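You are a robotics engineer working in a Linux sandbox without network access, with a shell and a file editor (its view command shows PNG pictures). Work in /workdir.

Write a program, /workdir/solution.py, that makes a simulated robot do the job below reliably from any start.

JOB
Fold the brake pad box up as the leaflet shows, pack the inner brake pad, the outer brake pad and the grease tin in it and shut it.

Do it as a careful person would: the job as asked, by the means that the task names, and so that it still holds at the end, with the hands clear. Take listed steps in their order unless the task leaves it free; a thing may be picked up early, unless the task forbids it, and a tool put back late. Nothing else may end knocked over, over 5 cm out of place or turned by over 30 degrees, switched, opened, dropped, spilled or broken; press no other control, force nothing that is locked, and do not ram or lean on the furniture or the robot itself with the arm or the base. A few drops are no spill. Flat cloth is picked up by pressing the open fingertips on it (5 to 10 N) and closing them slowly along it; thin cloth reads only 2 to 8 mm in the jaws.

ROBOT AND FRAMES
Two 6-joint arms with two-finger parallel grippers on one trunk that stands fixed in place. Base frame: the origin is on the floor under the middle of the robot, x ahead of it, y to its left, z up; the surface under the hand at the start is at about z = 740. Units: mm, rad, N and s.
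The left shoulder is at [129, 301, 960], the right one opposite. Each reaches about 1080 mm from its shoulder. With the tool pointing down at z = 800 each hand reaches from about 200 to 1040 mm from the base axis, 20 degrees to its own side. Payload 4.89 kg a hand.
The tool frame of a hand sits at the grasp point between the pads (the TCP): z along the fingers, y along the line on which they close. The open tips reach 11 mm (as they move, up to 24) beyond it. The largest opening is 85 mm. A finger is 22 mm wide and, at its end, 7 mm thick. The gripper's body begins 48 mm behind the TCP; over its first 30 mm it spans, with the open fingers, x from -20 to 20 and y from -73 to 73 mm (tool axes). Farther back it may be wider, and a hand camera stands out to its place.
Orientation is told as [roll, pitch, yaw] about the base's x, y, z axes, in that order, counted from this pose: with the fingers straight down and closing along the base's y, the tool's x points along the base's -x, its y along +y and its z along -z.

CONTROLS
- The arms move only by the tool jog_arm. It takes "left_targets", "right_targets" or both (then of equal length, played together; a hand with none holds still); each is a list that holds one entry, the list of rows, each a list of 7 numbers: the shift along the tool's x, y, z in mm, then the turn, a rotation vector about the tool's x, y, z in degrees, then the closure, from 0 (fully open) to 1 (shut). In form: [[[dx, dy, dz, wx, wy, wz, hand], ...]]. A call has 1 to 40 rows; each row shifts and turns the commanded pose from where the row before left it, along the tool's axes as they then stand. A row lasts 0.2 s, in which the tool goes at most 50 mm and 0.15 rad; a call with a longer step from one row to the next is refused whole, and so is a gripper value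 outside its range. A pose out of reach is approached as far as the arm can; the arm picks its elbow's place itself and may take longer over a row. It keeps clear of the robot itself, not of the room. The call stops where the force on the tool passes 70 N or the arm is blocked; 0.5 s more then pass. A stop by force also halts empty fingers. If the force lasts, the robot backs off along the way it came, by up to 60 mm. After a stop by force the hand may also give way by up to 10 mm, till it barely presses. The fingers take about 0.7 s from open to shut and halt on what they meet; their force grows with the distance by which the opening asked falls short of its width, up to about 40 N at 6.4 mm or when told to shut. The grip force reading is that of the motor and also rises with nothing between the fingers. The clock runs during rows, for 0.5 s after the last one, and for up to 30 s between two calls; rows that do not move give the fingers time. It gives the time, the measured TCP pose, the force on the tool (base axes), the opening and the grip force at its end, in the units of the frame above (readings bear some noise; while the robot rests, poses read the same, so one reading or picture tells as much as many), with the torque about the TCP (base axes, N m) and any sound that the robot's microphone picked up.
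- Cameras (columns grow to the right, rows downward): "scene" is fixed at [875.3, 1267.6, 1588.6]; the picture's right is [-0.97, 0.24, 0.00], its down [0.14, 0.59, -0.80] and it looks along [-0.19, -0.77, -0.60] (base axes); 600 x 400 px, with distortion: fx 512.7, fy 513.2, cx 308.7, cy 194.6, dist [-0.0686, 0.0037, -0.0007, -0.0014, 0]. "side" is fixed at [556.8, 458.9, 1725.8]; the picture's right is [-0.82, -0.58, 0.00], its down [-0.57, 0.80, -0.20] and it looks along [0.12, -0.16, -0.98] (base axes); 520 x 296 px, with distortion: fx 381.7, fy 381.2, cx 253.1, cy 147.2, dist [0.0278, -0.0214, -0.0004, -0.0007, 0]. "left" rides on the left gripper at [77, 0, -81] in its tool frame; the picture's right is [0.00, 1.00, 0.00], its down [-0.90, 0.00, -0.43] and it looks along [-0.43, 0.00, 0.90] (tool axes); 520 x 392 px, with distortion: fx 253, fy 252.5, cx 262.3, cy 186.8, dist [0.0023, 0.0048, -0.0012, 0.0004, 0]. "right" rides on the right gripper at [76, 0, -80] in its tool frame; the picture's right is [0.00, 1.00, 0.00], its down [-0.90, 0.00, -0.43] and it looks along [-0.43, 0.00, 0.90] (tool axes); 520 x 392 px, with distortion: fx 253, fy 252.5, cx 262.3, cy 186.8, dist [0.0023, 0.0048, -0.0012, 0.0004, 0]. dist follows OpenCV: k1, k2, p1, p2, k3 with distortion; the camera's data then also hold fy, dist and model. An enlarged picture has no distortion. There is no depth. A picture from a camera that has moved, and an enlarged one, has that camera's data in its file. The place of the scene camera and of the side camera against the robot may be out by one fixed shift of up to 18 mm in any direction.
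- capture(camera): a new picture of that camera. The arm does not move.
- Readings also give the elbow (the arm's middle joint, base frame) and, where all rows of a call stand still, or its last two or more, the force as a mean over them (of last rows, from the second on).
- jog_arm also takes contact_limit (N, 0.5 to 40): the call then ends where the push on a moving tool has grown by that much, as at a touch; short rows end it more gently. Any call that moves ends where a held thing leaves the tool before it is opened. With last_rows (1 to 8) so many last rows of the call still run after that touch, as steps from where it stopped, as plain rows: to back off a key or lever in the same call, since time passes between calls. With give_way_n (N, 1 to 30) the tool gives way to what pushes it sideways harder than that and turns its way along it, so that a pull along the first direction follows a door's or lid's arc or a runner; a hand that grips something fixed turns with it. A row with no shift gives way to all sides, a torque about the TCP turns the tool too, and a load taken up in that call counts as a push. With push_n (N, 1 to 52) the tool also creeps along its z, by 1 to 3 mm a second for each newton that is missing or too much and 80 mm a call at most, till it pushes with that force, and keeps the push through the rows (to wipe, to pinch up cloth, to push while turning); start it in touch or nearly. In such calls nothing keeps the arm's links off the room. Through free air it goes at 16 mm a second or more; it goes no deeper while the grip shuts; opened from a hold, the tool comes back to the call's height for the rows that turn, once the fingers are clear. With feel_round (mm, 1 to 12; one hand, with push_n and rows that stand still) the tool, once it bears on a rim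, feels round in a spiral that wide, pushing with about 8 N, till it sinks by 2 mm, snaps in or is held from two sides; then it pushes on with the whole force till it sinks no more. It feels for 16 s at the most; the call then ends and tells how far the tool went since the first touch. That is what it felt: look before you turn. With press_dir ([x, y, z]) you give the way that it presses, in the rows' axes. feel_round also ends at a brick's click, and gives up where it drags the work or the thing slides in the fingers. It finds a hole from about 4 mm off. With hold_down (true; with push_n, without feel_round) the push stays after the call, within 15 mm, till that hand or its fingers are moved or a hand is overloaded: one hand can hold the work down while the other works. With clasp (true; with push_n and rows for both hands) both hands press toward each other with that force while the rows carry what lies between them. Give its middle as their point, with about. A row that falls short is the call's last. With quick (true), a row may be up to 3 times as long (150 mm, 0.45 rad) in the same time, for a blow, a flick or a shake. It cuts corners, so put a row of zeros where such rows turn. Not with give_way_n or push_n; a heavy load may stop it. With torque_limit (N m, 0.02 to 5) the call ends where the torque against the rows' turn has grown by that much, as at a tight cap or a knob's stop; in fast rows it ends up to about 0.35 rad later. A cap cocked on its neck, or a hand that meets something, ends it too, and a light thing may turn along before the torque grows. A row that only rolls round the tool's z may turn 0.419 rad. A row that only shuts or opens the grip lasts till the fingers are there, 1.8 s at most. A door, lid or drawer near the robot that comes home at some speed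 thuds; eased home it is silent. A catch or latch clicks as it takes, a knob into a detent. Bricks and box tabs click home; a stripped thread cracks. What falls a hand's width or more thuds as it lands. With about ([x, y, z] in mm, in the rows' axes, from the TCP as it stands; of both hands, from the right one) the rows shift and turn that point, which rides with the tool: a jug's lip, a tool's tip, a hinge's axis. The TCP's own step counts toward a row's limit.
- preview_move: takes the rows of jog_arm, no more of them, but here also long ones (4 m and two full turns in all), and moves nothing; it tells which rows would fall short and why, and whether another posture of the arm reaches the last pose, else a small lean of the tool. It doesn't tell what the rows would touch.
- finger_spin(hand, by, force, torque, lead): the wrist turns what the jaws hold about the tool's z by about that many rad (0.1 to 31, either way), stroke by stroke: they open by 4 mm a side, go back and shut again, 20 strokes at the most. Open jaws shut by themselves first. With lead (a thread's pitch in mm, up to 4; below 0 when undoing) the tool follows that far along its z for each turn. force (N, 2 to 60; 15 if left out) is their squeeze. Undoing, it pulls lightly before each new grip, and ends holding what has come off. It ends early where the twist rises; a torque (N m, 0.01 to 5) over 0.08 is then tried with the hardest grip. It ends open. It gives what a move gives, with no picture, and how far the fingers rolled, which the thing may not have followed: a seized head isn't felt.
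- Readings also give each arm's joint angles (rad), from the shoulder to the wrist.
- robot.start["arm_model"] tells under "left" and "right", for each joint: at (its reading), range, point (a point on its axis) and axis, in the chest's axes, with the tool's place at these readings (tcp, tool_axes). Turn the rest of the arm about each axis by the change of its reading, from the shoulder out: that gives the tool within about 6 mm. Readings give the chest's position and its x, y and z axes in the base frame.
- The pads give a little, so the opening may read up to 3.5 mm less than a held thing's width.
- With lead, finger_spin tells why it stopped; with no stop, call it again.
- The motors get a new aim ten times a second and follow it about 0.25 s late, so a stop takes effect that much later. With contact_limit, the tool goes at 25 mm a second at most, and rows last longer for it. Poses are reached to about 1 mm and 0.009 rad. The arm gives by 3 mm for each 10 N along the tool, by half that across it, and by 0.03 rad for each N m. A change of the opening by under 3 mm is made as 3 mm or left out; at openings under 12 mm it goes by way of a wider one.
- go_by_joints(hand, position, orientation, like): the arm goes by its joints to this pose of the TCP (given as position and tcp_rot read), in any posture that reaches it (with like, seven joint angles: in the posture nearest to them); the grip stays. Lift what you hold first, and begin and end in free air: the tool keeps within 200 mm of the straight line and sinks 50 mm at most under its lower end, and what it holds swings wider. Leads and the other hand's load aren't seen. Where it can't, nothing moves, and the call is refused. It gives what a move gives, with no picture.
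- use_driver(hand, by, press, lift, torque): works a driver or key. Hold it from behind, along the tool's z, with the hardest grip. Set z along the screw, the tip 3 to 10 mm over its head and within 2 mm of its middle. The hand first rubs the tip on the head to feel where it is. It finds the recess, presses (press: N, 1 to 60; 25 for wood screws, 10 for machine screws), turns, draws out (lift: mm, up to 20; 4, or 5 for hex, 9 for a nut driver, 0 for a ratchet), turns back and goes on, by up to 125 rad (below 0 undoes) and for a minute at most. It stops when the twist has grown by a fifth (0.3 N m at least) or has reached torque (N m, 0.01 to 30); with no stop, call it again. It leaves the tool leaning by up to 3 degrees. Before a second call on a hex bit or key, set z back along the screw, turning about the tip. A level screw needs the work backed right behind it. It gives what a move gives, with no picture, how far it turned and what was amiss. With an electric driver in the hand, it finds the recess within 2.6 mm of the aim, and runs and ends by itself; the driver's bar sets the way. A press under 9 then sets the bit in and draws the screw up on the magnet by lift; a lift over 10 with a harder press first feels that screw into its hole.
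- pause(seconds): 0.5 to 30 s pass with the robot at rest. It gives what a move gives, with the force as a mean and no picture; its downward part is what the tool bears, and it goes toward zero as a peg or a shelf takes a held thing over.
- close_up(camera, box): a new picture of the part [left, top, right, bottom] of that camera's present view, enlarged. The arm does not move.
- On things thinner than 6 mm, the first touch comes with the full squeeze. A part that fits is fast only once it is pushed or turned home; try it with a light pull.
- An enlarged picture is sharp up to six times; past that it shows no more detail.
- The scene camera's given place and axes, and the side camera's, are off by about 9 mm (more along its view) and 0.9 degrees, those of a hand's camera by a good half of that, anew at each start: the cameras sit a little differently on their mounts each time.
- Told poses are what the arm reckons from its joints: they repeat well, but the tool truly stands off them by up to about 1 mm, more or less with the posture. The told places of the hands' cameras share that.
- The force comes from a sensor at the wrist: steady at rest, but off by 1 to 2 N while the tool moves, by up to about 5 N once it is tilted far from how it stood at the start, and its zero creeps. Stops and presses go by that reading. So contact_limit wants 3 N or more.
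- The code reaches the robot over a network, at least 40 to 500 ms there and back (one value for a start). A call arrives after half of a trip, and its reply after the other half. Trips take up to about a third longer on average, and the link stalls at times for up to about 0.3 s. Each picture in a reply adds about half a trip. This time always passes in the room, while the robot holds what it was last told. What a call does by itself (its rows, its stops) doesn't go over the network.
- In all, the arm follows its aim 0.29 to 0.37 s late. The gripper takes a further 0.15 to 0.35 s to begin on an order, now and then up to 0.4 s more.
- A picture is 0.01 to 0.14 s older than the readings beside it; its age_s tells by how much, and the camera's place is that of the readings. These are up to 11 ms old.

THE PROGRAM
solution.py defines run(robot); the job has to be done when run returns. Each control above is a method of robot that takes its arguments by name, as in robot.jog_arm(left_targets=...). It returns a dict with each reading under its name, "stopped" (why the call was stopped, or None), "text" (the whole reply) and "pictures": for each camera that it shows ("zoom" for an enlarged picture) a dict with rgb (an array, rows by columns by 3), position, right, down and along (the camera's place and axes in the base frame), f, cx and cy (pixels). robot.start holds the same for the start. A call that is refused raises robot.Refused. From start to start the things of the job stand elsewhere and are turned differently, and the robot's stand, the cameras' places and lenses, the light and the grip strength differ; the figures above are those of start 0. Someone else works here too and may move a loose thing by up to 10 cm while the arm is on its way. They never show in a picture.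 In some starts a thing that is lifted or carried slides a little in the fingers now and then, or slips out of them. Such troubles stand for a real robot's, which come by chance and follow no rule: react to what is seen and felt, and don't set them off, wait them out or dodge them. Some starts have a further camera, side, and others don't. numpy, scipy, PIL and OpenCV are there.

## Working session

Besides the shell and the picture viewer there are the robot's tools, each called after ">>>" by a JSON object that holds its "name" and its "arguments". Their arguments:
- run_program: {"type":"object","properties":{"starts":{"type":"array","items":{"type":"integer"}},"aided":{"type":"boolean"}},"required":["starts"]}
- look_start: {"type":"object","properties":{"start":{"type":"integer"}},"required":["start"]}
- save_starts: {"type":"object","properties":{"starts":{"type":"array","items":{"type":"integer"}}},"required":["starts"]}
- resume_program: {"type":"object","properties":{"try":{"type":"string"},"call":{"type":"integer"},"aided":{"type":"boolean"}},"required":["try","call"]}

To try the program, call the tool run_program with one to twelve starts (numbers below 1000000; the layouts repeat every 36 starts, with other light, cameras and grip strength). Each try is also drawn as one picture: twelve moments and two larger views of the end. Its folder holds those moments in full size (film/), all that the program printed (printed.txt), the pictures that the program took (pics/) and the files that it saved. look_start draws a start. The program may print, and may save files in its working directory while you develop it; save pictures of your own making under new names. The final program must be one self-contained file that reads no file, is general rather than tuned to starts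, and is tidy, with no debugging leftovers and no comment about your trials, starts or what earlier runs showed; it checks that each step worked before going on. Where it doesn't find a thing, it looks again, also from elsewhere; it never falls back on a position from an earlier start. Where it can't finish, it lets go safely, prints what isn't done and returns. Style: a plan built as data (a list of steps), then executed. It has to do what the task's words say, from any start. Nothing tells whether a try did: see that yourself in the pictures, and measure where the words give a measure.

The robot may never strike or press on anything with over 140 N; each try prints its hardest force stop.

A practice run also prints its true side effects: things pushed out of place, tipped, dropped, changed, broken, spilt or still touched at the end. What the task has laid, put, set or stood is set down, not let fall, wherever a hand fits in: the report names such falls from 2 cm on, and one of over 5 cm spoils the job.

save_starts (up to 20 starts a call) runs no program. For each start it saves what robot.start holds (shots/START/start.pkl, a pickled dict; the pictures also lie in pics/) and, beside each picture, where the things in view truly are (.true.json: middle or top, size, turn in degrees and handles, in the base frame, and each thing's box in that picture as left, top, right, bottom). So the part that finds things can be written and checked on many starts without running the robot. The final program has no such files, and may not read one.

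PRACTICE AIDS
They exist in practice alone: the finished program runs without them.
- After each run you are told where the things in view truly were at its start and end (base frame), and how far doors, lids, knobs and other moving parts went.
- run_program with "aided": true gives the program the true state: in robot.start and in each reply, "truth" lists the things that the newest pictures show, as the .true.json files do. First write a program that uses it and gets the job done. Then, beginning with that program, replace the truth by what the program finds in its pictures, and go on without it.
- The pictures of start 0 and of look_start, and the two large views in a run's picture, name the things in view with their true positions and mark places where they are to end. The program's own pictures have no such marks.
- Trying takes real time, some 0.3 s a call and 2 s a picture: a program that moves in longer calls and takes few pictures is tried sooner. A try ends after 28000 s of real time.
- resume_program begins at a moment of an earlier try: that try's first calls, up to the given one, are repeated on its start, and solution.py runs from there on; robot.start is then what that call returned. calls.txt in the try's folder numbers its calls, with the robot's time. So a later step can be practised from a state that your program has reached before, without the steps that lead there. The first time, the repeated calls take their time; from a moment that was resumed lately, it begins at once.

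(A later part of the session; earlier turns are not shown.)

>>> {"name": "run_program", "arguments": {"starts": [140,176,60,65,66,67,69,70,71,72,73,74], "aided": true}}

```text
start 140: the program ran to its end; ended at 534 s after 220 calls; force stops 0; side effects: none; picture: runs/103_start140/film.png
truly, at the start (base frame, mm): brake pad box middle [798.0, 515.0, 741.0], turned 113.0 degrees; inner brake pad middle [981.0, 362.0, 749.0], turned -27.0 degrees; brake pad box inside top [797.0, 515.0, 743.0], turned 113.0 degrees; outer brake pad middle [881.0, 279.0, 749.0], turned 110.0 degrees; grease tin middle [692.0, 257.0, 749.0], turned 99.0 degrees; brake pad box right lid wing middle [584.0, 537.0, 741.0], turned to 0.0 degrees (shut 90.0, open 0.0); box leaflet middle [913.0, 53.0, 873.0], turned -137.0 degrees; brake pad box lid flap middle [547.0, 409.0, 741.0], turned to 0.0 degrees (shut 90.0, open 0.0); brake pad box left lid wing middle [664.0, 347.0, 741.0], turned to 0.0 degrees (shut 90.0, open 0.0); brake pad box lid middle [627.0, 443.0, 741.0], turned to -0.0 degrees (shut 90.0, open 0.0); brake pad box right back ear middle [667.0, 582.0, 741.0], turned to 0.0 degrees (shut 90.0, open 0.0)
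truly, at the end (base frame, mm): brake pad box middle [618.0, 186.0, 741.0], turned 106.0 degrees; inner brake pad middle [981.0, 362.0, 749.0], turned -26.0 degrees; brake pad box inside top [616.0, 186.0, 743.0], turned 106.0 degrees; outer brake pad middle [612.0, -81.0, 749.0], turned 110.0 degrees; grease tin middle [659.0, 35.0, 749.0], turned 135.0 degrees; brake pad box right back ear middle [494.0, 268.0, 742.0], turned to 0.2 degrees (shut 90.0, open 0.0); brake pad box right lid wing middle [407.0, 232.0, 742.0], turned to 0.2 degrees (shut 90.0, open 0.0); brake pad box right side middle [586.0, 295.0, 742.0], turned to 0.3 degrees (shut 90.0, open 0.0)
truly, parts that move: brake pad box right lid wing turns from 90 (shut) to 0 (open) degrees: 0 at the start, 0 to 0.2 on the way, 0.2 at the end; brake pad box lid flap turns from 90 (shut) to 0 (open) degrees: 0 at the start, 0 to 0 on the way, 0 at the end; brake pad box left lid wing turns from 90 (shut) to 0 (open) degrees: 0 at the start, 0 to 0.2 on the way, 0.2 at the end; brake pad box lid turns from 90 (shut) to 0 (open) degrees: -0 at the start, -0.1 to 0.1 on the way, -0 at the end; brake pad box right back ear turns from 90 (shut) to 0 (open) degrees: 0 at the start, 0 to 0.2 on the way, 0.2 at the end; brake pad box left side turns from 90 (shut) to 0 (open) degrees: 0 at the start, 0 to 0.4 on the way, 0 at the end; brake pad box left front ear turns from 90 (shut) to 0 (open) degrees: -0 at the start, -0 to 0.5 on the way, 0.3 at the end; brake pad box left back ear turns from 90 (shut) to 0 (open) degrees: 0 at the start, 0 to 0.4 on the way, 0.4 at the end
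slide the blank within reach: stopped in row 9 (left hand): the held thing left the tool; the commanded pose is now the measured one
fold up the left side: stopped in row 6 (right hand): the force on the tool changed by as much as was asked; the commanded pose now lies on the row's line, as far along as the tool got
fold up the left side: stopped in row 6 (right hand): the force on the tool changed by as much as was asked; the commanded pose now lies on the row's line, as far along as the tool got
fold up the left side: stopped in row 6 (right hand): the force on the tool changed by as much as was asked; the commanded pose now lies on the row's line, as far along as the tool got
fold up the left side: stopped in row 6 (right hand): the force on the tool changed by as much as was asked; the commanded pose now lies on the row's line, as far along as the tool got
fold up the left side: stopped in row 6 (left hand): the force on the tool changed by as much as was asked; the commanded pose now lies on the row's line, as far along as the tool got
fold up the left side: stopped in row 6 (left hand): the force on the tool changed by as much as was asked; the commanded pose now lies on the row's line, as far along as the tool got
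fold up the left side: stopped in row 6 (right hand): the force on the tool changed by as much as was asked; the commanded pose now lies on the row's line, as far along as the tool got
fold up the left side: stopped in row 6 (right hand): the force on the tool changed by as much as was asked; the commanded pose now lies on the row's line, as far along as the tool got
Not done: fold up the left side; fold up the right side; fold in the left ears; fold in the right ears; fold up the front wall and roll it over the ears; fold the lid's left wing; fold the lid's right wing; fold the lid's flap; crease the lid; raise the back wall; make sure of room for shutting; pack the inner brake pad; pack the outer brake pad; pack the grease tin; shut the lid and tuck in its flap

start 176: the program ran to its end; ended at 1337 s after 544 calls; force stops 0; side effects: none; picture: runs/103_start176/film.png
truly, at the start (base frame, mm): brake pad box middle [798.0, 515.0, 741.0], turned 113.0 degrees; inner brake pad middle [981.0, 362.0, 749.0], turned -27.0 degrees; brake pad box inside top [797.0, 515.0, 743.0], turned 113.0 degrees; outer brake pad middle [881.0, 279.0, 749.0], turned 110.0 degrees; grease tin middle [692.0, 257.0, 749.0], turned 99.0 degrees; brake pad box right lid wing middle [584.0, 537.0, 741.0], turned to 0.0 degrees (shut 90.0, open 0.0); brake pad box lid middle [627.0, 443.0, 741.0], turned to -0.0 degrees (shut 90.0, open 0.0); brake pad box lid flap middle [547.0, 409.0, 741.0], turned to 0.0 degrees (shut 90.0, open 0.0); brake pad box right back ear middle [667.0, 582.0, 741.0], turned to 0.0 degrees (shut 90.0, open 0.0); brake pad box back wall middle [710.0, 478.0, 741.0], turned to -0.0 degrees (shut 90.0, open 0.0); brake pad box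 right side middle [754.0, 619.0, 741.0], turned to 0.0 degrees (shut 90.0, open 0.0); brake pad box left lid wing middle [664.0, 347.0, 741.0], turned to 0.0 degrees (shut 90.0, open 0.0); brake pad box left back ear middle [754.0, 374.0, 741.0], turned to 0.0 degrees (shut 90.0, open 0.0); brake pad box right front ear middle [844.0, 657.0, 741.0], turned to -0.0 degrees (shut 90.0, open 0.0); brake pad box left side middle [842.0, 411.0, 741.0], turned to 0.0 degrees (shut 90.0, open 0.0); brake pad box front wall middle [886.0, 553.0, 741.0], turned to -0.0 degrees (shut 90.0, open 0.0)
truly, at the end (base frame, mm): brake pad box middle [642.0, 187.0, 741.0], turned 118.0 degrees; inner brake pad middle [664.0, 143.0, 752.0], turned 28.0 degrees; brake pad box inside top [640.0, 186.0, 743.0], turned 118.0 degrees; outer brake pad middle [614.0, 227.0, 752.0], turned 28.0 degrees; grease tin middle [639.0, 186.0, 752.0], turned 127.0 degrees; brake pad box right side middle [599.0, 268.0, 763.0], turned to 90.3 degrees (shut 90.0, open 0.0); brake pad box right lid wing middle [597.0, 261.0, 766.0], turned to 93.4 degrees (shut 90.0, open 0.0); brake pad box right back ear middle [548.0, 213.0, 763.0], turned to 89.4 degrees (shut 90.0, open 0.0)
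truly, parts that move: brake pad box right lid wing turns from 90 (shut) to 0 (open) degrees: 0 at the start, 0 to 172 on the way, 93.4 at the end; brake pad box lid turns from 90 (shut) to 0 (open) degrees: -0 at the start, -0.2 to 94.9 on the way, 94.9 at the end; brake pad box lid flap turns from 90 (shut) to 0 (open) degrees: 0 at the start, 0 to 94.8 on the way, 84.6 at the end; brake pad box right back ear turns from 90 (shut) to 0 (open) degrees: 0 at the start, -78.9 to 156.8 on the way, 89.4 at the end; brake pad box back wall turns from 90 (shut) to 0 (open) degrees: -0 at the start, -0.3 to 90.6 on the way, 87.2 at the end; brake pad box right side turns from 90 (shut) to 0 (open) degrees: 0 at the start, 0 to 161 on the way, 90.3 at the end; brake pad box left lid wing turns from 90 (shut) to 0 (open) degrees: 0 at the start, 0 to 172 on the way, 92 at the end; brake pad box left back ear turns from 90 (shut) to 0 (open) degrees: 0 at the start, -78.9 to 156.2 on the way, 89.4 at the end
The box is folded, packed and shut.

start 60: the program ran to its end; ended at 1266 s after 501 calls; force stops 0; side effects: none; picture: runs/103_start60/film.png
truly, at the start (base frame, mm): brake pad box middle [704.0, 319.0, 741.0], turned 108.0 degrees; inner brake pad middle [1034.0, 340.0, 749.0], turned -71.0 degrees; brake pad box inside top [703.0, 318.0, 743.0], turned 108.0 degrees; outer brake pad middle [815.0, 114.0, 749.0], turned 75.0 degrees; grease tin middle [659.0, -2.0, 749.0], turned 148.0 degrees; brake pad box right side middle [670.0, 427.0, 741.0], turned to 0.0 degrees (shut 90.0, open 0.0); brake pad box right back ear middle [579.0, 397.0, 741.0], turned to 0.0 degrees (shut 90.0, open 0.0); brake pad box right front ear middle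 [763.0, 456.0, 741.0], turned to -0.0 degrees (shut 90.0, open 0.0); brake pad box right lid wing middle [493.0, 360.0, 741.0], turned to 0.0 degrees (shut 90.0, open 0.0); brake pad box left lid wing middle [556.0, 163.0, 741.0], turned to 0.0 degrees (shut 90.0, open 0.0); brake pad box back wall middle [613.0, 290.0, 741.0], turned to -0.0 degrees (shut 90.0, open 0.0); brake pad box left back ear middle [648.0, 182.0, 741.0], turned to 0.0 degrees (shut 90.0, open 0.0); brake pad box front wall middle [796.0, 348.0, 741.0], turned to -0.0 degrees (shut 90.0, open 0.0); brake pad box lid middle [527.0, 262.0, 741.0], turned to 0.0 degrees (shut 90.0, open 0.0); brake pad box wall top middle [819.0, 356.0, 741.0], turned to -0.0 degrees (shut 90.0, open 0.0); brake pad box inner wall middle [843.0, 363.0, 741.0], turned to 0.0 degrees (shut 90.0, open 0.0)
truly, at the end (base frame, mm): brake pad box middle [640.0, 163.0, 741.0], turned 117.0 degrees; inner brake pad middle [660.0, 118.0, 752.0], turned -153.0 degrees; brake pad box inside top [638.0, 162.0, 743.0], turned 117.0 degrees; outer brake pad middle [614.0, 205.0, 752.0], turned 28.0 degrees; grease tin middle [638.0, 161.0, 752.0], turned 145.0 degrees
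truly, parts that move: brake pad box right side turns from 90 (shut) to 0 (open) degrees: 0 at the start, 0 to 161 on the way, 90.2 at the end; brake pad box right back ear turns from 90 (shut) to 0 (open) degrees: 0 at the start, -78.9 to 155.8 on the way, 89.4 at the end; brake pad box right front ear turns from 90 (shut) to 0 (open) degrees: -0 at the start, -78.9 to 153.3 on the way, 89.5 at the end; brake pad box right lid wing turns from 90 (shut) to 0 (open) degrees: 0 at the start, 0 to 172 on the way, 93.5 at the end; brake pad box left lid wing turns from 90 (shut) to 0 (open) degrees: 0 at the start, 0 to 172 on the way, 96.1 at the end; brake pad box back wall turns from 90 (shut) to 0 (open) degrees: -0 at the start, -0.3 to 90.6 on the way, 87.2 at the end; brake pad box left back ear turns from 90 (shut) to 0 (open) degrees: 0 at the start, -78.9 to 155.9 on the way, 89.4 at the end; brake pad box front wall turns from 90 (shut) to 0 (open) degrees: -0 at the start, -0.1 to 90.6 on the way, 89.3 at the end
The box is folded, packed and shut.

start 65: the program ran to its end; ended at 1202 s after 450 calls; force stops 0; side effects: none; picture: runs/103_start65/film.png
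truly, at the start (base frame, mm): brake pad box middle [645.0, 236.0, 741.0], turned 124.0 degrees; inner brake pad middle [1085.0, 314.0, 749.0], turned -110.0 degrees; brake pad box inside top [643.0, 235.0, 743.0], turned 124.0 degrees; outer brake pad middle [947.0, 267.0, 749.0], turned -83.0 degrees; grease tin middle [838.0, 121.0, 749.0], turned -171.0 degrees; brake pad box right side middle [582.0, 331.0, 741.0], turned to 0.0 degrees (shut 90.0, open 0.0); brake pad box right back ear middle [503.0, 278.0, 741.0], turned to 0.0 degrees (shut 90.0, open 0.0); brake pad box right front ear middle [664.0, 385.0, 741.0], turned to -0.0 degrees (shut 90.0, open 0.0); brake pad box left lid wing middle [544.0, 46.0, 741.0], turned to 0.0 degrees (shut 90.0, open 0.0); brake pad box right lid wing middle [430.0, 218.0, 741.0], turned to 0.0 degrees (shut 90.0, open 0.0); brake pad box left back ear middle [628.0, 90.0, 741.0], turned to 0.0 degrees (shut 90.0, open 0.0); brake pad box back wall middle [565.0, 183.0, 741.0], turned to -0.0 degrees (shut 90.0, open 0.0); brake pad box front wall middle [724.0, 289.0, 741.0], turned to -0.0 degrees (shut 90.0, open 0.0); brake pad box lid flap middle [418.0, 86.0, 741.0], turned to 0.0 degrees (shut 90.0, open 0.0); brake pad box wall top middle [745.0, 303.0, 741.0], turned to -0.0 degrees (shut 90.0, open 0.0); brake pad box lid middle [489.0, 133.0, 741.0], turned to 0.0 degrees (shut 90.0, open 0.0)
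truly, at the end (base frame, mm): brake pad box middle [621.0, 187.0, 741.0], turned 121.0 degrees; inner brake pad middle [645.0, 143.0, 752.0], turned -150.0 degrees; brake pad box inside top [620.0, 186.0, 743.0], turned 121.0 degrees; outer brake pad middle [592.0, 226.0, 752.0], turned -148.0 degrees; grease tin middle [619.0, 187.0, 752.0], turned -171.0 degrees; brake pad box right lid wing middle [573.0, 258.0, 766.0], turned to 93.5 degrees (shut 90.0, open 0.0); brake pad box right side middle [574.0, 265.0, 763.0], turned to 91.0 degrees (shut 90.0, open 0.0)
truly, parts that move: brake pad box right side turns from 90 (shut) to 0 (open) degrees: 0 at the start, 0 to 160.9 on the way, 91 at the end; brake pad box right back ear turns from 90 (shut) to 0 (open) degrees: 0 at the start, -78.9 to 155.6 on the way, 89.4 at the end; brake pad box right front ear turns from 90 (shut) to 0 (open) degrees: -0 at the start, -78.9 to 155.4 on the way, 89.6 at the end; brake pad box left lid wing turns from 90 (shut) to 0 (open) degrees: 0 at the start, 0 to 172 on the way, 92.7 at the end; brake pad box right lid wing turns from 90 (shut) to 0 (open) degrees: 0 at the start, 0 to 172 on the way, 93.5 at the end; brake pad box left back ear turns from 90 (shut) to 0 (open) degrees: 0 at the start, -78.9 to 157.7 on the way, 89.4 at the end; brake pad box back wall turns from 90 (shut) to 0 (open) degrees: -0 at the start, -0.3 to 90.6 on the way, 87.2 at the end; brake pad box front wall turns from 90 (shut) to 0 (open) degrees: -0 at the start, -0.1 to 90.6 on the way, 89.3 at the end
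The box is folded, packed and shut.

start 66: the program ran to its end; ended at 1283 s after 475 calls; force stops 0; side effects: none; picture: runs/103_start66/film.png
truly, at the start (base frame, mm): brake pad box middle [705.0, 416.0, 741.0], turned 119.0 degrees; inner brake pad middle [809.0, 259.0, 749.0], turned 39.0 degrees; brake pad box inside top [703.0, 415.0, 743.0], turned 119.0 degrees; outer brake pad middle [940.0, 405.0, 749.0], turned -139.0 degrees; grease tin middle [734.0, 132.0, 749.0], turned -71.0 degrees; brake pad box right back ear middle [567.0, 468.0, 741.0], turned to 0.0 degrees (shut 90.0, open 0.0); brake pad box right lid wing middle [489.0, 414.0, 741.0], turned to 0.0 degrees (shut 90.0, open 0.0); brake pad box right side middle [649.0, 515.0, 741.0], turned to 0.0 degrees (shut 90.0, open 0.0); box leaflet middle [927.0, 101.0, 873.0], turned -135.0 degrees; brake pad box back wall middle [621.0, 369.0, 741.0], turned to -0.0 degrees (shut 90.0, open 0.0); brake pad box left lid wing middle [590.0, 234.0, 741.0], turned to 0.0 degrees (shut 90.0, open 0.0); brake pad box lid middle [542.0, 325.0, 741.0], turned to 0.0 degrees (shut 90.0, open 0.0); brake pad box right front ear middle [735.0, 562.0, 741.0], turned to -0.0 degrees (shut 90.0, open 0.0); brake pad box left back ear middle [677.0, 271.0, 741.0], turned to 0.0 degrees (shut 90.0, open 0.0); brake pad box lid flap middle [467.0, 283.0, 741.0], turned to 0.0 degrees (shut 90.0, open 0.0); brake pad box front wall middle [788.0, 463.0, 741.0], turned to -0.0 degrees (shut 90.0, open 0.0)
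truly, at the end (base frame, mm): brake pad box middle [624.0, 209.0, 741.0], turned 114.0 degrees; inner brake pad middle [644.0, 164.0, 752.0], turned 24.0 degrees; brake pad box inside top [623.0, 209.0, 743.0], turned 114.0 degrees; outer brake pad middle [601.0, 251.0, 752.0], turned -155.0 degrees; grease tin middle [622.0, 209.0, 752.0], turned -77.0 degrees; brake pad box right lid wing middle [585.0, 286.0, 766.0], turned to 95.1 degrees (shut 90.0, open 0.0); brake pad box right back ear middle [532.0, 241.0, 762.0], turned to 89.4 degrees (shut 90.0, open 0.0); brake pad box right side middle [587.0, 293.0, 763.0], turned to 91.0 degrees (shut 90.0, open 0.0)
truly, parts that move: brake pad box right back ear turns from 90 (shut) to 0 (open) degrees: 0 at the start, -78.9 to 157.7 on the way, 89.4 at the end; brake pad box right lid wing turns from 90 (shut) to 0 (open) degrees: 0 at the start, 0 to 172 on the way, 95.1 at the end; brake pad box right side turns from 90 (shut) to 0 (open) degrees: 0 at the start, 0 to 161.1 on the way, 91 at the end; brake pad box back wall turns from 90 (shut) to 0 (open) degrees: -0 at the start, -0.3 to 90.6 on the way, 87.2 at the end; brake pad box left lid wing turns from 90 (shut) to 0 (open) degrees: 0 at the start, 0 to 172 on the way, 94.2 at the end; brake pad box lid turns from 90 (shut) to 0 (open) degrees: 0 at the start, -0.2 to 94.3 on the way, 94.3 at the end; brake pad box right front ear turns from 90 (shut) to 0 (open) degrees: -0 at the start, -78.9 to 156.2 on the way, 89.6 at the end; brake pad box left back ear turns from 90 (shut) to 0 (open) degrees: 0 at the start, -78.9 to 157.4 on the way, 89.4 at the end
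The box is folded, packed and shut.

start 67: the program ran to its end; ended at 1272 s after 506 calls; force stops 0; side effects: none; picture: runs/103_start67/film.png
truly, at the start (base frame, mm): brake pad box middle [713.0, -162.0, 741.0], turned 93.0 degrees; inner brake pad middle [959.0, -323.0, 749.0], turned 149.0 degrees; brake pad box inside top [712.0, -162.0, 743.0], turned 93.0 degrees; outer brake pad middle [774.0, -348.0, 749.0], turned 143.0 degrees; grease tin middle [534.0, -348.0, 749.0], turned -119.0 degrees; box leaflet middle [727.0, -534.0, 873.0], turned 180.0 degrees; brake pad box right back ear middle [612.0, -55.0, 741.0], turned to 0.0 degrees (shut 90.0, open 0.0); brake pad box right side middle [707.0, -49.0, 741.0], turned to 0.0 degrees (shut 90.0, open 0.0); brake pad box right lid wing middle [519.0, -69.0, 741.0], turned to 0.0 degrees (shut 90.0, open 0.0); brake pad box right front ear middle [805.0, -44.0, 741.0], turned to -0.0 degrees (shut 90.0, open 0.0); brake pad box back wall middle [618.0, -167.0, 741.0], turned to -0.0 degrees (shut 90.0, open 0.0); brake pad box left lid wing middle [530.0, -275.0, 741.0], turned to 0.0 degrees (shut 90.0, open 0.0); brake pad box left back ear middle [624.0, -280.0, 741.0], turned to 0.0 degrees (shut 90.0, open 0.0); brake pad box lid middle [527.0, -172.0, 741.0], turned to 0.0 degrees (shut 90.0, open 0.0); brake pad box front wall middle [809.0, -157.0, 741.0], turned to -0.0 degrees (shut 90.0, open 0.0); brake pad box wall top middle [834.0, -156.0, 741.0], turned to -0.0 degrees (shut 90.0, open 0.0)
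truly, at the end (base frame, mm): brake pad box middle [622.0, -115.0, 741.0], turned 109.0 degrees; inner brake pad middle [634.0, -159.0, 752.0], turned -161.0 degrees; brake pad box inside top [620.0, -115.0, 743.0], turned 109.0 degrees; outer brake pad middle [602.0, -71.0, 752.0], turned -161.0 degrees; grease tin middle [617.0, -115.0, 752.0], turned -129.0 degrees; brake pad box left back ear middle [576.0, -201.0, 763.0], turned to 89.4 degrees (shut 90.0, open 0.0); brake pad box back wall middle [550.0, -139.0, 763.0], turned to 87.2 degrees (shut 90.0, open 0.0)
truly, parts that move: brake pad box right back ear turns from 90 (shut) to 0 (open) degrees: 0 at the start, -78.9 to 156.3 on the way, 89.3 at the end; brake pad box right side turns from 90 (shut) to 0 (open) degrees: 0 at the start, 0 to 161.1 on the way, 89.3 at the end; brake pad box right lid wing turns from 90 (shut) to 0 (open) degrees: 0 at the start, 0 to 172 on the way, 93.3 at the end; brake pad box right front ear turns from 90 (shut) to 0 (open) degrees: -0 at the start, -78.9 to 157.3 on the way, 89.5 at the end; brake pad box back wall turns from 90 (shut) to 0 (open) degrees: -0 at the start, -0.3 to 90.6 on the way, 87.2 at the end; brake pad box left lid wing turns from 90 (shut) to 0 (open) degrees: 0 at the start, 0 to 172 on the way, 95.1 at the end; brake pad box left back ear turns from 90 (shut) to 0 (open) degrees: 0 at the start, -78.9 to 156.4 on the way, 89.4 at the end; brake pad box lid turns from 90 (shut) to 0 (open) degrees: 0 at the start, -0.2 to 94.1 on the way, 94.1 at the end
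slide the blank within reach: the grease tin isn't in the jaws
The box is folded, packed and shut.

start 69: the program ran to its end; ended at 1209 s after 481 calls; force stops 0; side effects: none; picture: runs/103_start69/film.png
truly, at the start (base frame, mm): brake pad box middle [690.0, 229.0, 741.0], turned 125.0 degrees; inner brake pad middle [1073.0, 364.0, 749.0], turned 99.0 degrees; brake pad box inside top [689.0, 228.0, 743.0], turned 125.0 degrees; outer brake pad middle [893.0, 171.0, 749.0], turned 74.0 degrees; grease tin middle [773.0, 56.0, 749.0], turned 12.0 degrees; brake pad box left lid wing middle [594.0, 36.0, 741.0], turned to 0.0 degrees (shut 90.0, open 0.0); brake pad box left back ear middle [677.0, 82.0, 741.0], turned to 0.0 degrees (shut 90.0, open 0.0); brake pad box right back ear middle [548.0, 267.0, 741.0], turned to 0.0 degrees (shut 90.0, open 0.0); brake pad box right lid wing middle [476.0, 206.0, 741.0], turned to 0.0 degrees (shut 90.0, open 0.0); brake pad box right side middle [625.0, 322.0, 741.0], turned to 0.0 degrees (shut 90.0, open 0.0); brake pad box lid middle [537.0, 123.0, 741.0], turned to 0.0 degrees (shut 90.0, open 0.0); brake pad box lid flap middle [467.0, 74.0, 741.0], turned to 0.0 degrees (shut 90.0, open 0.0); brake pad box left side middle [755.0, 136.0, 741.0], turned to 0.0 degrees (shut 90.0, open 0.0); brake pad box back wall middle [612.0, 174.0, 741.0], turned to -0.0 degrees (shut 90.0, open 0.0); brake pad box right front ear middle [706.0, 378.0, 741.0], turned to -0.0 degrees (shut 90.0, open 0.0); box leaflet middle [989.0, 35.0, 873.0], turned -136.0 degrees
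truly, at the end (base frame, mm): brake pad box middle [647.0, 151.0, 741.0], turned 124.0 degrees; inner brake pad middle [671.0, 110.0, 752.0], turned 35.0 degrees; brake pad box inside top [646.0, 150.0, 743.0], turned 124.0 degrees; outer brake pad middle [621.0, 193.0, 752.0], turned 34.0 degrees; grease tin middle [644.0, 151.0, 752.0], turned 9.0 degrees
truly, parts that move: brake pad box left lid wing turns from 90 (shut) to 0 (open) degrees: 0 at the start, 0 to 172 on the way, 94.8 at the end; brake pad box left back ear turns from 90 (shut) to 0 (open) degrees: 0 at the start, -78.9 to 155.6 on the way, 89.4 at the end; brake pad box right back ear turns from 90 (shut) to 0 (open) degrees: 0 at the start, -78.9 to 155.9 on the way, 89.4 at the end; brake pad box right lid wing turns from 90 (shut) to 0 (open) degrees: 0 at the start, 0 to 172 on the way, 95.3 at the end; brake pad box right side turns from 90 (shut) to 0 (open) degrees: 0 at the start, 0 to 161 on the way, 90.4 at the end; brake pad box lid turns from 90 (shut) to 0 (open) degrees: 0 at the start, -0.2 to 94.7 on the way, 94.7 at the end; brake pad box lid flap turns from 90 (shut) to 0 (open) degrees: 0 at the start, 0 to 95.8 on the way, 84.9 at the end; brake pad box left side turns from 90 (shut) to 0 (open) degrees: 0 at the start, 0 to 161.1 on the way, 91 at the end
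fold in the left ears: stopped in row 5 (right hand): the force on the tool changed by as much as was asked; the commanded pose now lies on the row's line, as far along as the tool got
The box is folded, packed and shut.

start 70: the program ran to its end; ended at 1209 s after 473 calls; force stops 0; side effects: none; picture: runs/103_start70/film.png
truly, at the start (base frame, mm): brake pad box middle [720.0, 325.0, 741.0], turned 162.0 degrees; inner brake pad middle [944.0, 258.0, 749.0], turned -70.0 degrees; brake pad box inside top [720.0, 324.0, 743.0], turned 162.0 degrees; outer brake pad middle [880.0, 174.0, 749.0], turned -32.0 degrees; grease tin middle [693.0, -26.0, 749.0], turned -109.0 degrees; brake pad box right side middle [613.0, 361.0, 741.0], turned to 0.0 degrees (shut 90.0, open 0.0); brake pad box right front ear middle [644.0, 454.0, 741.0], turned to -0.0 degrees (shut 90.0, open 0.0); brake pad box right back ear middle [583.0, 271.0, 741.0], turned to 0.0 degrees (shut 90.0, open 0.0); brake pad box front wall middle [750.0, 416.0, 741.0], turned to -0.0 degrees (shut 90.0, open 0.0); brake pad box wall top middle [758.0, 440.0, 741.0], turned to -0.0 degrees (shut 90.0, open 0.0); brake pad box back wall middle [690.0, 234.0, 741.0], turned to -0.0 degrees (shut 90.0, open 0.0); brake pad box lid flap middle [634.0, 67.0, 741.0], turned to 0.0 degrees (shut 90.0, open 0.0); brake pad box inner wall middle [766.0, 463.0, 741.0], turned to 0.0 degrees (shut 90.0, open 0.0); brake pad box right lid wing middle [562.0, 178.0, 741.0], turned to 0.0 degrees (shut 90.0, open 0.0); brake pad box lid middle [661.0, 148.0, 741.0], turned to 0.0 degrees (shut 90.0, open 0.0); brake pad box left side middle [828.0, 289.0, 741.0], turned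 to 0.0 degrees (shut 90.0, open 0.0)
truly, at the end (base frame, mm): brake pad box middle [570.0, 182.0, 741.0], turned 165.0 degrees; inner brake pad middle [618.0, 164.0, 752.0], turned -105.0 degrees; brake pad box inside top [570.0, 180.0, 743.0], turned 165.0 degrees; outer brake pad middle [524.0, 188.0, 752.0], turned -105.0 degrees; grease tin middle [569.0, 179.0, 752.0], turned -126.0 degrees; brake pad box right front ear middle [527.0, 267.0, 763.0], turned to 89.5 degrees (shut 90.0, open 0.0); brake pad box wall top middle [589.0, 250.0, 785.0], turned to 87.6 degrees (shut 90.0, open 0.0); brake pad box right side middle [482.0, 205.0, 763.0], turned to 90.0 degrees (shut 90.0, open 0.0); brake pad box right lid wing middle [486.0, 199.0, 765.0], turned to 93.7 degrees (shut 90.0, open 0.0); brake pad box front wall middle [590.0, 254.0, 763.0], turned to 89.3 degrees (shut 90.0, open 0.0); brake pad box inner wall middle [588.0, 247.0, 764.0], turned to 91.4 degrees (shut 90.0, open 0.0)
truly, parts that move: brake pad box right side turns from 90 (shut) to 0 (open) degrees: 0 at the start, 0 to 160.9 on the way, 90 at the end; brake pad box right front ear turns from 90 (shut) to 0 (open) degrees: -0 at the start, -78.9 to 154.1 on the way, 89.5 at the end; brake pad box right back ear turns from 90 (shut) to 0 (open) degrees: 0 at the start, -78.9 to 157.5 on the way, 89.4 at the end; brake pad box front wall turns from 90 (shut) to 0 (open) degrees: -0 at the start, -0 to 90.6 on the way, 89.3 at the end; brake pad box wall top turns from 90 (shut) to 0 (open) degrees: -0 at the start, -0 to 98.6 on the way, 87.6 at the end; brake pad box back wall turns from 90 (shut) to 0 (open) degrees: -0 at the start, -0.3 to 90.6 on the way, 87.3 at the end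; brake pad box lid flap turns from 90 (shut) to 0 (open) degrees: 0 at the start, 0 to 94.1 on the way, 84.2 at the end; brake pad box inner wall turns from 90 (shut) to 0 (open) degrees: 0 at the start, 0 to 100.6 on the way, 91.4 at the end
The box is folded, packed and shut.

start 71: the program ran to its end; ended at 1071 s after 444 calls; force stops 0; side effects: none; picture: runs/103_start71/film.png
truly, at the start (base frame, mm): brake pad box middle [614.0, 292.0, 741.0], turned -52.0 degrees; inner brake pad middle [1013.0, 371.0, 749.0], turned -110.0 degrees; brake pad box inside top [616.0, 293.0, 743.0], turned -52.0 degrees; outer brake pad middle [565.0, 5.0, 749.0], turned 127.0 degrees; grease tin middle [712.0, 121.0, 749.0], turned 111.0 degrees; brake pad box right front ear middle [606.0, 142.0, 741.0], turned to -0.0 degrees (shut 90.0, open 0.0); brake pad box left side middle [545.0, 381.0, 741.0], turned to 0.0 degrees (shut 90.0, open 0.0); brake pad box left back ear middle [621.0, 439.0, 741.0], turned to 0.0 degrees (shut 90.0, open 0.0); brake pad box left front ear middle [468.0, 321.0, 741.0], turned to -0.0 degrees (shut 90.0, open 0.0); brake pad box inner wall middle [500.0, 203.0, 741.0], turned to 0.0 degrees (shut 90.0, open 0.0); brake pad box wall top middle [519.0, 218.0, 741.0], turned to -0.0 degrees (shut 90.0, open 0.0); brake pad box front wall middle [539.0, 233.0, 741.0], turned to -0.0 degrees (shut 90.0, open 0.0); brake pad box right side middle [684.0, 202.0, 741.0], turned to 0.0 degrees (shut 90.0, open 0.0); brake pad box back wall middle [690.0, 350.0, 741.0], turned to -0.0 degrees (shut 90.0, open 0.0); box leaflet middle [893.0, 50.0, 873.0], turned -134.0 degrees; brake pad box left lid wing middle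 [701.0, 489.0, 741.0], turned to 0.0 degrees (shut 90.0, open 0.0)
truly, at the end (base frame, mm): brake pad box middle [563.0, 209.0, 741.0], turned -53.0 degrees; inner brake pad middle [540.0, 250.0, 752.0], turned -143.0 degrees; brake pad box inside top [564.0, 210.0, 743.0], turned -53.0 degrees; outer brake pad middle [592.0, 170.0, 752.0], turned -145.0 degrees; grease tin middle [566.0, 213.0, 752.0], turned 116.0 degrees; brake pad box left side middle [508.0, 282.0, 763.0], turned to 90.3 degrees (shut 90.0, open 0.0); brake pad box left lid wing middle [515.0, 280.0, 767.0], turned to 94.7 degrees (shut 90.0, open 0.0); brake pad box left back ear middle [580.0, 305.0, 763.0], turned to 89.4 degrees (shut 90.0, open 0.0); brake pad box left front ear middle [468.0, 218.0, 763.0], turned to 89.5 degrees (shut 90.0, open 0.0); brake pad box lid middle [569.0, 213.0, 783.0], turned to 93.8 degrees (shut 90.0, open 0.0); brake pad box wall top middle [506.0, 166.0, 785.0], turned to 88.7 degrees (shut 90.0, open 0.0)
truly, parts that move: brake pad box right front ear turns from 90 (shut) to 0 (open) degrees: -0 at the start, -78.9 to 156.3 on the way, 89.5 at the end; brake pad box left side turns from 90 (shut) to 0 (open) degrees: 0 at the start, 0 to 161 on the way, 90.3 at the end; brake pad box left back ear turns from 90 (shut) to 0 (open) degrees: 0 at the start, -78.9 to 154.5 on the way, 89.4 at the end; brake pad box left front ear turns from 90 (shut) to 0 (open) degrees: -0 at the start, -78.9 to 156.1 on the way, 89.5 at the end; brake pad box inner wall turns from 90 (shut) to 0 (open) degrees: 0 at the start, 0 to 98.6 on the way, 90.3 at the end; brake pad box wall top turns from 90 (shut) to 0 (open) degrees: -0 at the start, -0 to 98.7 on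 the way, 88.7 at the end; brake pad box front wall turns from 90 (shut) to 0 (open) degrees: -0 at the start, -0.1 to 90.4 on the way, 89.3 at the end; brake pad box right side turns from 90 (shut) to 0 (open) degrees: 0 at the start, 0 to 161 on the way, 89.3 at the end
The box is folded, packed and shut.

start 72: the program ran to its end; ended at 1287 s after 469 calls; force stops 0; side effects: none; picture: runs/103_start72/film.png
truly, at the start (base frame, mm): brake pad box middle [580.0, 357.0, 741.0], turned 125.0 degrees; inner brake pad middle [867.0, 470.0, 749.0], turned -142.0 degrees; brake pad box inside top [579.0, 356.0, 743.0], turned 125.0 degrees; outer brake pad middle [796.0, 250.0, 749.0], turned 107.0 degrees; grease tin middle [669.0, 193.0, 749.0], turned 86.0 degrees; brake pad box right side middle [515.0, 449.0, 741.0], turned to 0.0 degrees (shut 90.0, open 0.0); brake pad box right front ear middle [595.0, 505.0, 741.0], turned to -0.0 degrees (shut 90.0, open 0.0); brake pad box right back ear middle [438.0, 395.0, 741.0], turned to 0.0 degrees (shut 90.0, open 0.0); brake pad box left lid wing middle [485.0, 164.0, 741.0], turned to 0.0 degrees (shut 90.0, open 0.0); brake pad box front wall middle [659.0, 412.0, 741.0], turned to -0.0 degrees (shut 90.0, open 0.0); brake pad box wall top middle [679.0, 426.0, 741.0], turned to -0.0 degrees (shut 90.0, open 0.0); brake pad box inner wall middle [699.0, 440.0, 741.0], turned to 0.0 degrees (shut 90.0, open 0.0); brake pad box left back ear middle [567.0, 210.0, 741.0], turned to 0.0 degrees (shut 90.0, open 0.0); brake pad box lid flap middle [357.0, 200.0, 741.0], turned to 0.0 degrees (shut 90.0, open 0.0); brake pad box back wall middle [502.0, 302.0, 741.0], turned to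 -0.0 degrees (shut 90.0, open 0.0); brake pad box right lid wing middle [366.0, 333.0, 741.0], turned to 0.0 degrees (shut 90.0, open 0.0)
truly, at the end (base frame, mm): brake pad box middle [620.0, 228.0, 741.0], turned 109.0 degrees; inner brake pad middle [634.0, 182.0, 752.0], turned -162.0 degrees; brake pad box inside top [619.0, 228.0, 743.0], turned 109.0 degrees; outer brake pad middle [601.0, 274.0, 752.0], turned 18.0 degrees; grease tin middle [617.0, 229.0, 752.0], turned 75.0 degrees; brake pad box right back ear middle [531.0, 268.0, 762.0], turned to 89.4 degrees (shut 90.0, open 0.0); brake pad box right lid wing middle [587.0, 308.0, 765.0], turned to 94.5 degrees (shut 90.0, open 0.0); brake pad box right side middle [590.0, 314.0, 763.0], turned to 91.1 degrees (shut 90.0, open 0.0)
truly, parts that move: brake pad box right side turns from 90 (shut) to 0 (open) degrees: 0 at the start, 0 to 160.9 on the way, 91.1 at the end; brake pad box right front ear turns from 90 (shut) to 0 (open) degrees: -0 at the start, -78.9 to 157.2 on the way, 89.6 at the end; brake pad box right back ear turns from 90 (shut) to 0 (open) degrees: 0 at the start, -78.9 to 157.1 on the way, 89.4 at the end; brake pad box left lid wing turns from 90 (shut) to 0 (open) degrees: 0 at the start, 0 to 172 on the way, 91.8 at the end; brake pad box front wall turns from 90 (shut) to 0 (open) degrees: -0 at the start, -0.1 to 90.6 on the way, 89.3 at the end; brake pad box wall top turns from 90 (shut) to 0 (open) degrees: -0 at the start, -0 to 99.1 on the way, 90 at the end; brake pad box inner wall turns from 90 (shut) to 0 (open) degrees: 0 at the start, -0.2 to 99.5 on the way, 89.1 at the end; brake pad box left back ear turns from 90 (shut) to 0 (open) degrees: 0 at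 the start, -78.9 to 156.7 on the way, 89.4 at the end
The box is folded, packed and shut.

start 73: the program ran to its end; ended at 110 s after 58 calls; force stops 0; side effects: pad box pad is still touched; picture: runs/103_start73/film.png
truly, at the start (base frame, mm): brake pad box middle [713.0, 437.0, 741.0], turned 129.0 degrees; inner brake pad middle [930.0, 314.0, 749.0], turned -122.0 degrees; brake pad box inside top [712.0, 436.0, 743.0], turned 129.0 degrees; outer brake pad middle [779.0, 231.0, 749.0], turned 35.0 degrees; grease tin middle [715.0, 106.0, 749.0], turned 31.0 degrees; box leaflet middle [871.0, 25.0, 873.0], turned -135.0 degrees; brake pad box left lid wing middle [630.0, 238.0, 741.0], turned to 0.0 degrees (shut 90.0, open 0.0); brake pad box right lid wing middle [501.0, 399.0, 741.0], turned to 0.0 degrees (shut 90.0, open 0.0); brake pad box right back ear middle [568.0, 465.0, 741.0], turned to 0.0 degrees (shut 90.0, open 0.0); brake pad box lid flap middle [501.0, 266.0, 741.0], turned to 0.0 degrees (shut 90.0, open 0.0); brake pad box right side middle [643.0, 525.0, 741.0], turned to 0.0 degrees (shut 90.0, open 0.0); brake pad box lid middle [568.0, 320.0, 741.0], turned to 0.0 degrees (shut 90.0, open 0.0); brake pad box left back ear middle [710.0, 289.0, 741.0], turned to 0.0 degrees (shut 90.0, open 0.0); brake pad box back wall middle [639.0, 377.0, 741.0], turned to -0.0 degrees (shut 90.0, open 0.0)
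truly, at the end (base frame, mm): brake pad box middle [713.0, 437.0, 741.0], turned 129.0 degrees; inner brake pad middle [930.0, 314.0, 749.0], turned -122.0 degrees; brake pad box inside top [712.0, 436.0, 743.0], turned 129.0 degrees; outer brake pad middle [776.0, 216.0, 749.0], turned 35.0 degrees; grease tin middle [715.0, 106.0, 749.0], turned 31.0 degrees; brake pad box left back ear middle [710.0, 289.0, 741.0], turned to 0.0 degrees (shut 90.0, open 0.0); brake pad box left side middle [784.0, 348.0, 741.0], turned to 0.0 degrees (shut 90.0, open 0.0); brake pad box left lid wing middle [630.0, 238.0, 741.0], turned to 0.0 degrees (shut 90.0, open 0.0); box leaflet middle [871.0, 25.0, 873.0], turned -135.0 degrees; brake pad box back wall middle [639.0, 377.0, 741.0], turned to -0.0 degrees (shut 90.0, open 0.0); brake pad box left front ear middle [860.0, 410.0, 741.0], turned to -0.0 degrees (shut 90.0, open 0.0); brake pad box lid middle [568.0, 320.0, 741.0], turned to 0.0 degrees (shut 90.0, open 0.0); brake pad box lid flap middle [501.0, 266.0, 741.0], turned to 0.0 degrees (shut 90.0, open 0.0); brake pad box front wall middle [788.0, 497.0, 741.0], turned to -0.0 degrees (shut 90.0, open 0.0); brake pad box wall top middle [807.0, 512.0, 741.0], turned to -0.0 degrees (shut 90.0, open 0.0); brake pad box inner wall middle [827.0, 527.0, 741.0], turned to 0.0 degrees (shut 90.0, open 0.0)
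truly, parts that move: brake pad box left lid wing turns from 90 (shut) to 0 (open) degrees: 0 at the start, 0 to 0 on the way, 0 at the end; brake pad box right lid wing turns from 90 (shut) to 0 (open) degrees: 0 at the start, 0 to 0 on the way, 0 at the end; brake pad box right back ear turns from 90 (shut) to 0 (open) degrees: 0 at the start, 0 to 0 on the way, 0 at the end; brake pad box lid flap turns from 90 (shut) to 0 (open) degrees: 0 at the start, 0 to 0 on the way, 0 at the end; brake pad box right side turns from 90 (shut) to 0 (open) degrees: 0 at the start, 0 to 0 on the way, 0 at the end; brake pad box lid turns from 90 (shut) to 0 (open) degrees: 0 at the start, 0 to 0 on the way, 0 at the end; brake pad box left back ear turns from 90 (shut) to 0 (open) degrees: 0 at the start, 0 to 0 on the way, 0 at the end; brake pad box back wall turns from 90 (shut) to 0 (open) degrees: -0 at the start, -0 to -0 on the way, -0 at the end
slide the blank within reach: the outer brake pad meets something on its way down
slide the blank within reach: the outer brake pad meets something on its way down
slide the blank within reach: the outer brake pad meets something on its way down
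slide the blank within reach: the outer brake pad meets something on its way down
slide the blank within reach: the outer brake pad meets something on its way down
slide the blank within reach: the outer brake pad meets something on its way down
slide the blank within reach: the outer brake pad meets something on its way down
slide the blank within reach: the outer brake pad meets something on its way down
Not done: slide the blank within reach; learn how the hands' cameras sit; fold up the left side; fold up the right side; fold in the left ears; fold in the right ears; fold up the front wall and roll it over the ears; fold the lid's left wing; fold the lid's right wing; fold the lid's flap; crease the lid; raise the back wall; make sure of room for shutting; pack the inner brake pad; pack the outer brake pad; pack the grease tin; shut the lid and tuck in its flap

start 74: the program ran to its end; ended at 1427 s after 563 calls; force stops 0; side effects: none; picture: runs/103_start74/film.png
truly, at the start (base frame, mm): brake pad box middle [721.0, 379.0, 741.0], turned 106.0 degrees; inner brake pad middle [1062.0, 388.0, 749.0], turned -43.0 degrees; brake pad box inside top [720.0, 378.0, 743.0], turned 106.0 degrees; outer brake pad middle [833.0, 136.0, 749.0], turned 174.0 degrees; grease tin middle [697.0, 88.0, 749.0], turned -129.0 degrees; brake pad box right back ear middle [599.0, 460.0, 741.0], turned to 0.0 degrees (shut 90.0, open 0.0); brake pad box right lid wing middle [511.0, 425.0, 741.0], turned to 0.0 degrees (shut 90.0, open 0.0); brake pad box right side middle [690.0, 487.0, 741.0], turned to 0.0 degrees (shut 90.0, open 0.0); brake pad box back wall middle [630.0, 352.0, 741.0], turned to -0.0 degrees (shut 90.0, open 0.0);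 brake pad box lid middle [543.0, 327.0, 741.0], turned to -0.0 degrees (shut 90.0, open 0.0); brake pad box right front ear middle [784.0, 515.0, 741.0], turned to -0.0 degrees (shut 90.0, open 0.0); brake pad box lid flap middle [460.0, 302.0, 741.0], turned to 0.0 degrees (shut 90.0, open 0.0); brake pad box front wall middle [813.0, 405.0, 741.0], turned to -0.0 degrees (shut 90.0, open 0.0); brake pad box left lid wing middle [569.0, 227.0, 741.0], turned to 0.0 degrees (shut 90.0, open 0.0); brake pad box left back ear middle [662.0, 244.0, 741.0], turned to 0.0 degrees (shut 90.0, open 0.0); brake pad box wall top middle [837.0, 412.0, 741.0], turned to -0.0 degrees (shut 90.0, open 0.0)
truly, at the end (base frame, mm): brake pad box middle [497.0, 124.0, 741.0], turned 99.0 degrees; inner brake pad middle [502.0, 76.0, 752.0], turned 11.0 degrees; brake pad box inside top [495.0, 124.0, 743.0], turned 99.0 degrees; outer brake pad middle [484.0, 172.0, 752.0], turned -172.0 degrees; grease tin middle [495.0, 123.0, 752.0], turned -121.0 degrees; brake pad box right side middle [483.0, 214.0, 763.0], turned to 90.5 degrees (shut 90.0, open 0.0); brake pad box right lid wing middle [479.0, 208.0, 766.0], turned to 94.7 degrees (shut 90.0, open 0.0); brake pad box right back ear middle [417.0, 180.0, 763.0], turned to 89.4 degrees (shut 90.0, open 0.0)
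truly, parts that move: brake pad box right back ear turns from 90 (shut) to 0 (open) degrees: 0 at the start, -78.9 to 152.9 on the way, 89.4 at the end; brake pad box right lid wing turns from 90 (shut) to 0 (open) degrees: 0 at the start, 0 to 172 on the way, 94.7 at the end; brake pad box right side turns from 90 (shut) to 0 (open) degrees: 0 at the start, 0 to 160.9 on the way, 90.5 at the end; brake pad box back wall turns from 90 (shut) to 0 (open) degrees: -0 at the start, -0.3 to 90.6 on the way, 87.2 at the end; brake pad box lid turns from 90 (shut) to 0 (open) degrees: -0 at the start, -0.3 to 94.3 on the way, 94.3 at the end; brake pad box right front ear turns from 90 (shut) to 0 (open) degrees: -0 at the start, -78.9 to 156.6 on the way, 89.6 at the end; brake pad box lid flap turns from 90 (shut) to 0 (open) degrees: 0 at the start, 0 to 93.4 on the way, 85.2 at the end; brake pad box front wall turns from 90 (shut) to 0 (open) degrees: -0 at the start, -0.1 to 90.6 on the way, 89.3 at the end
The box is folded, packed and shut.
```

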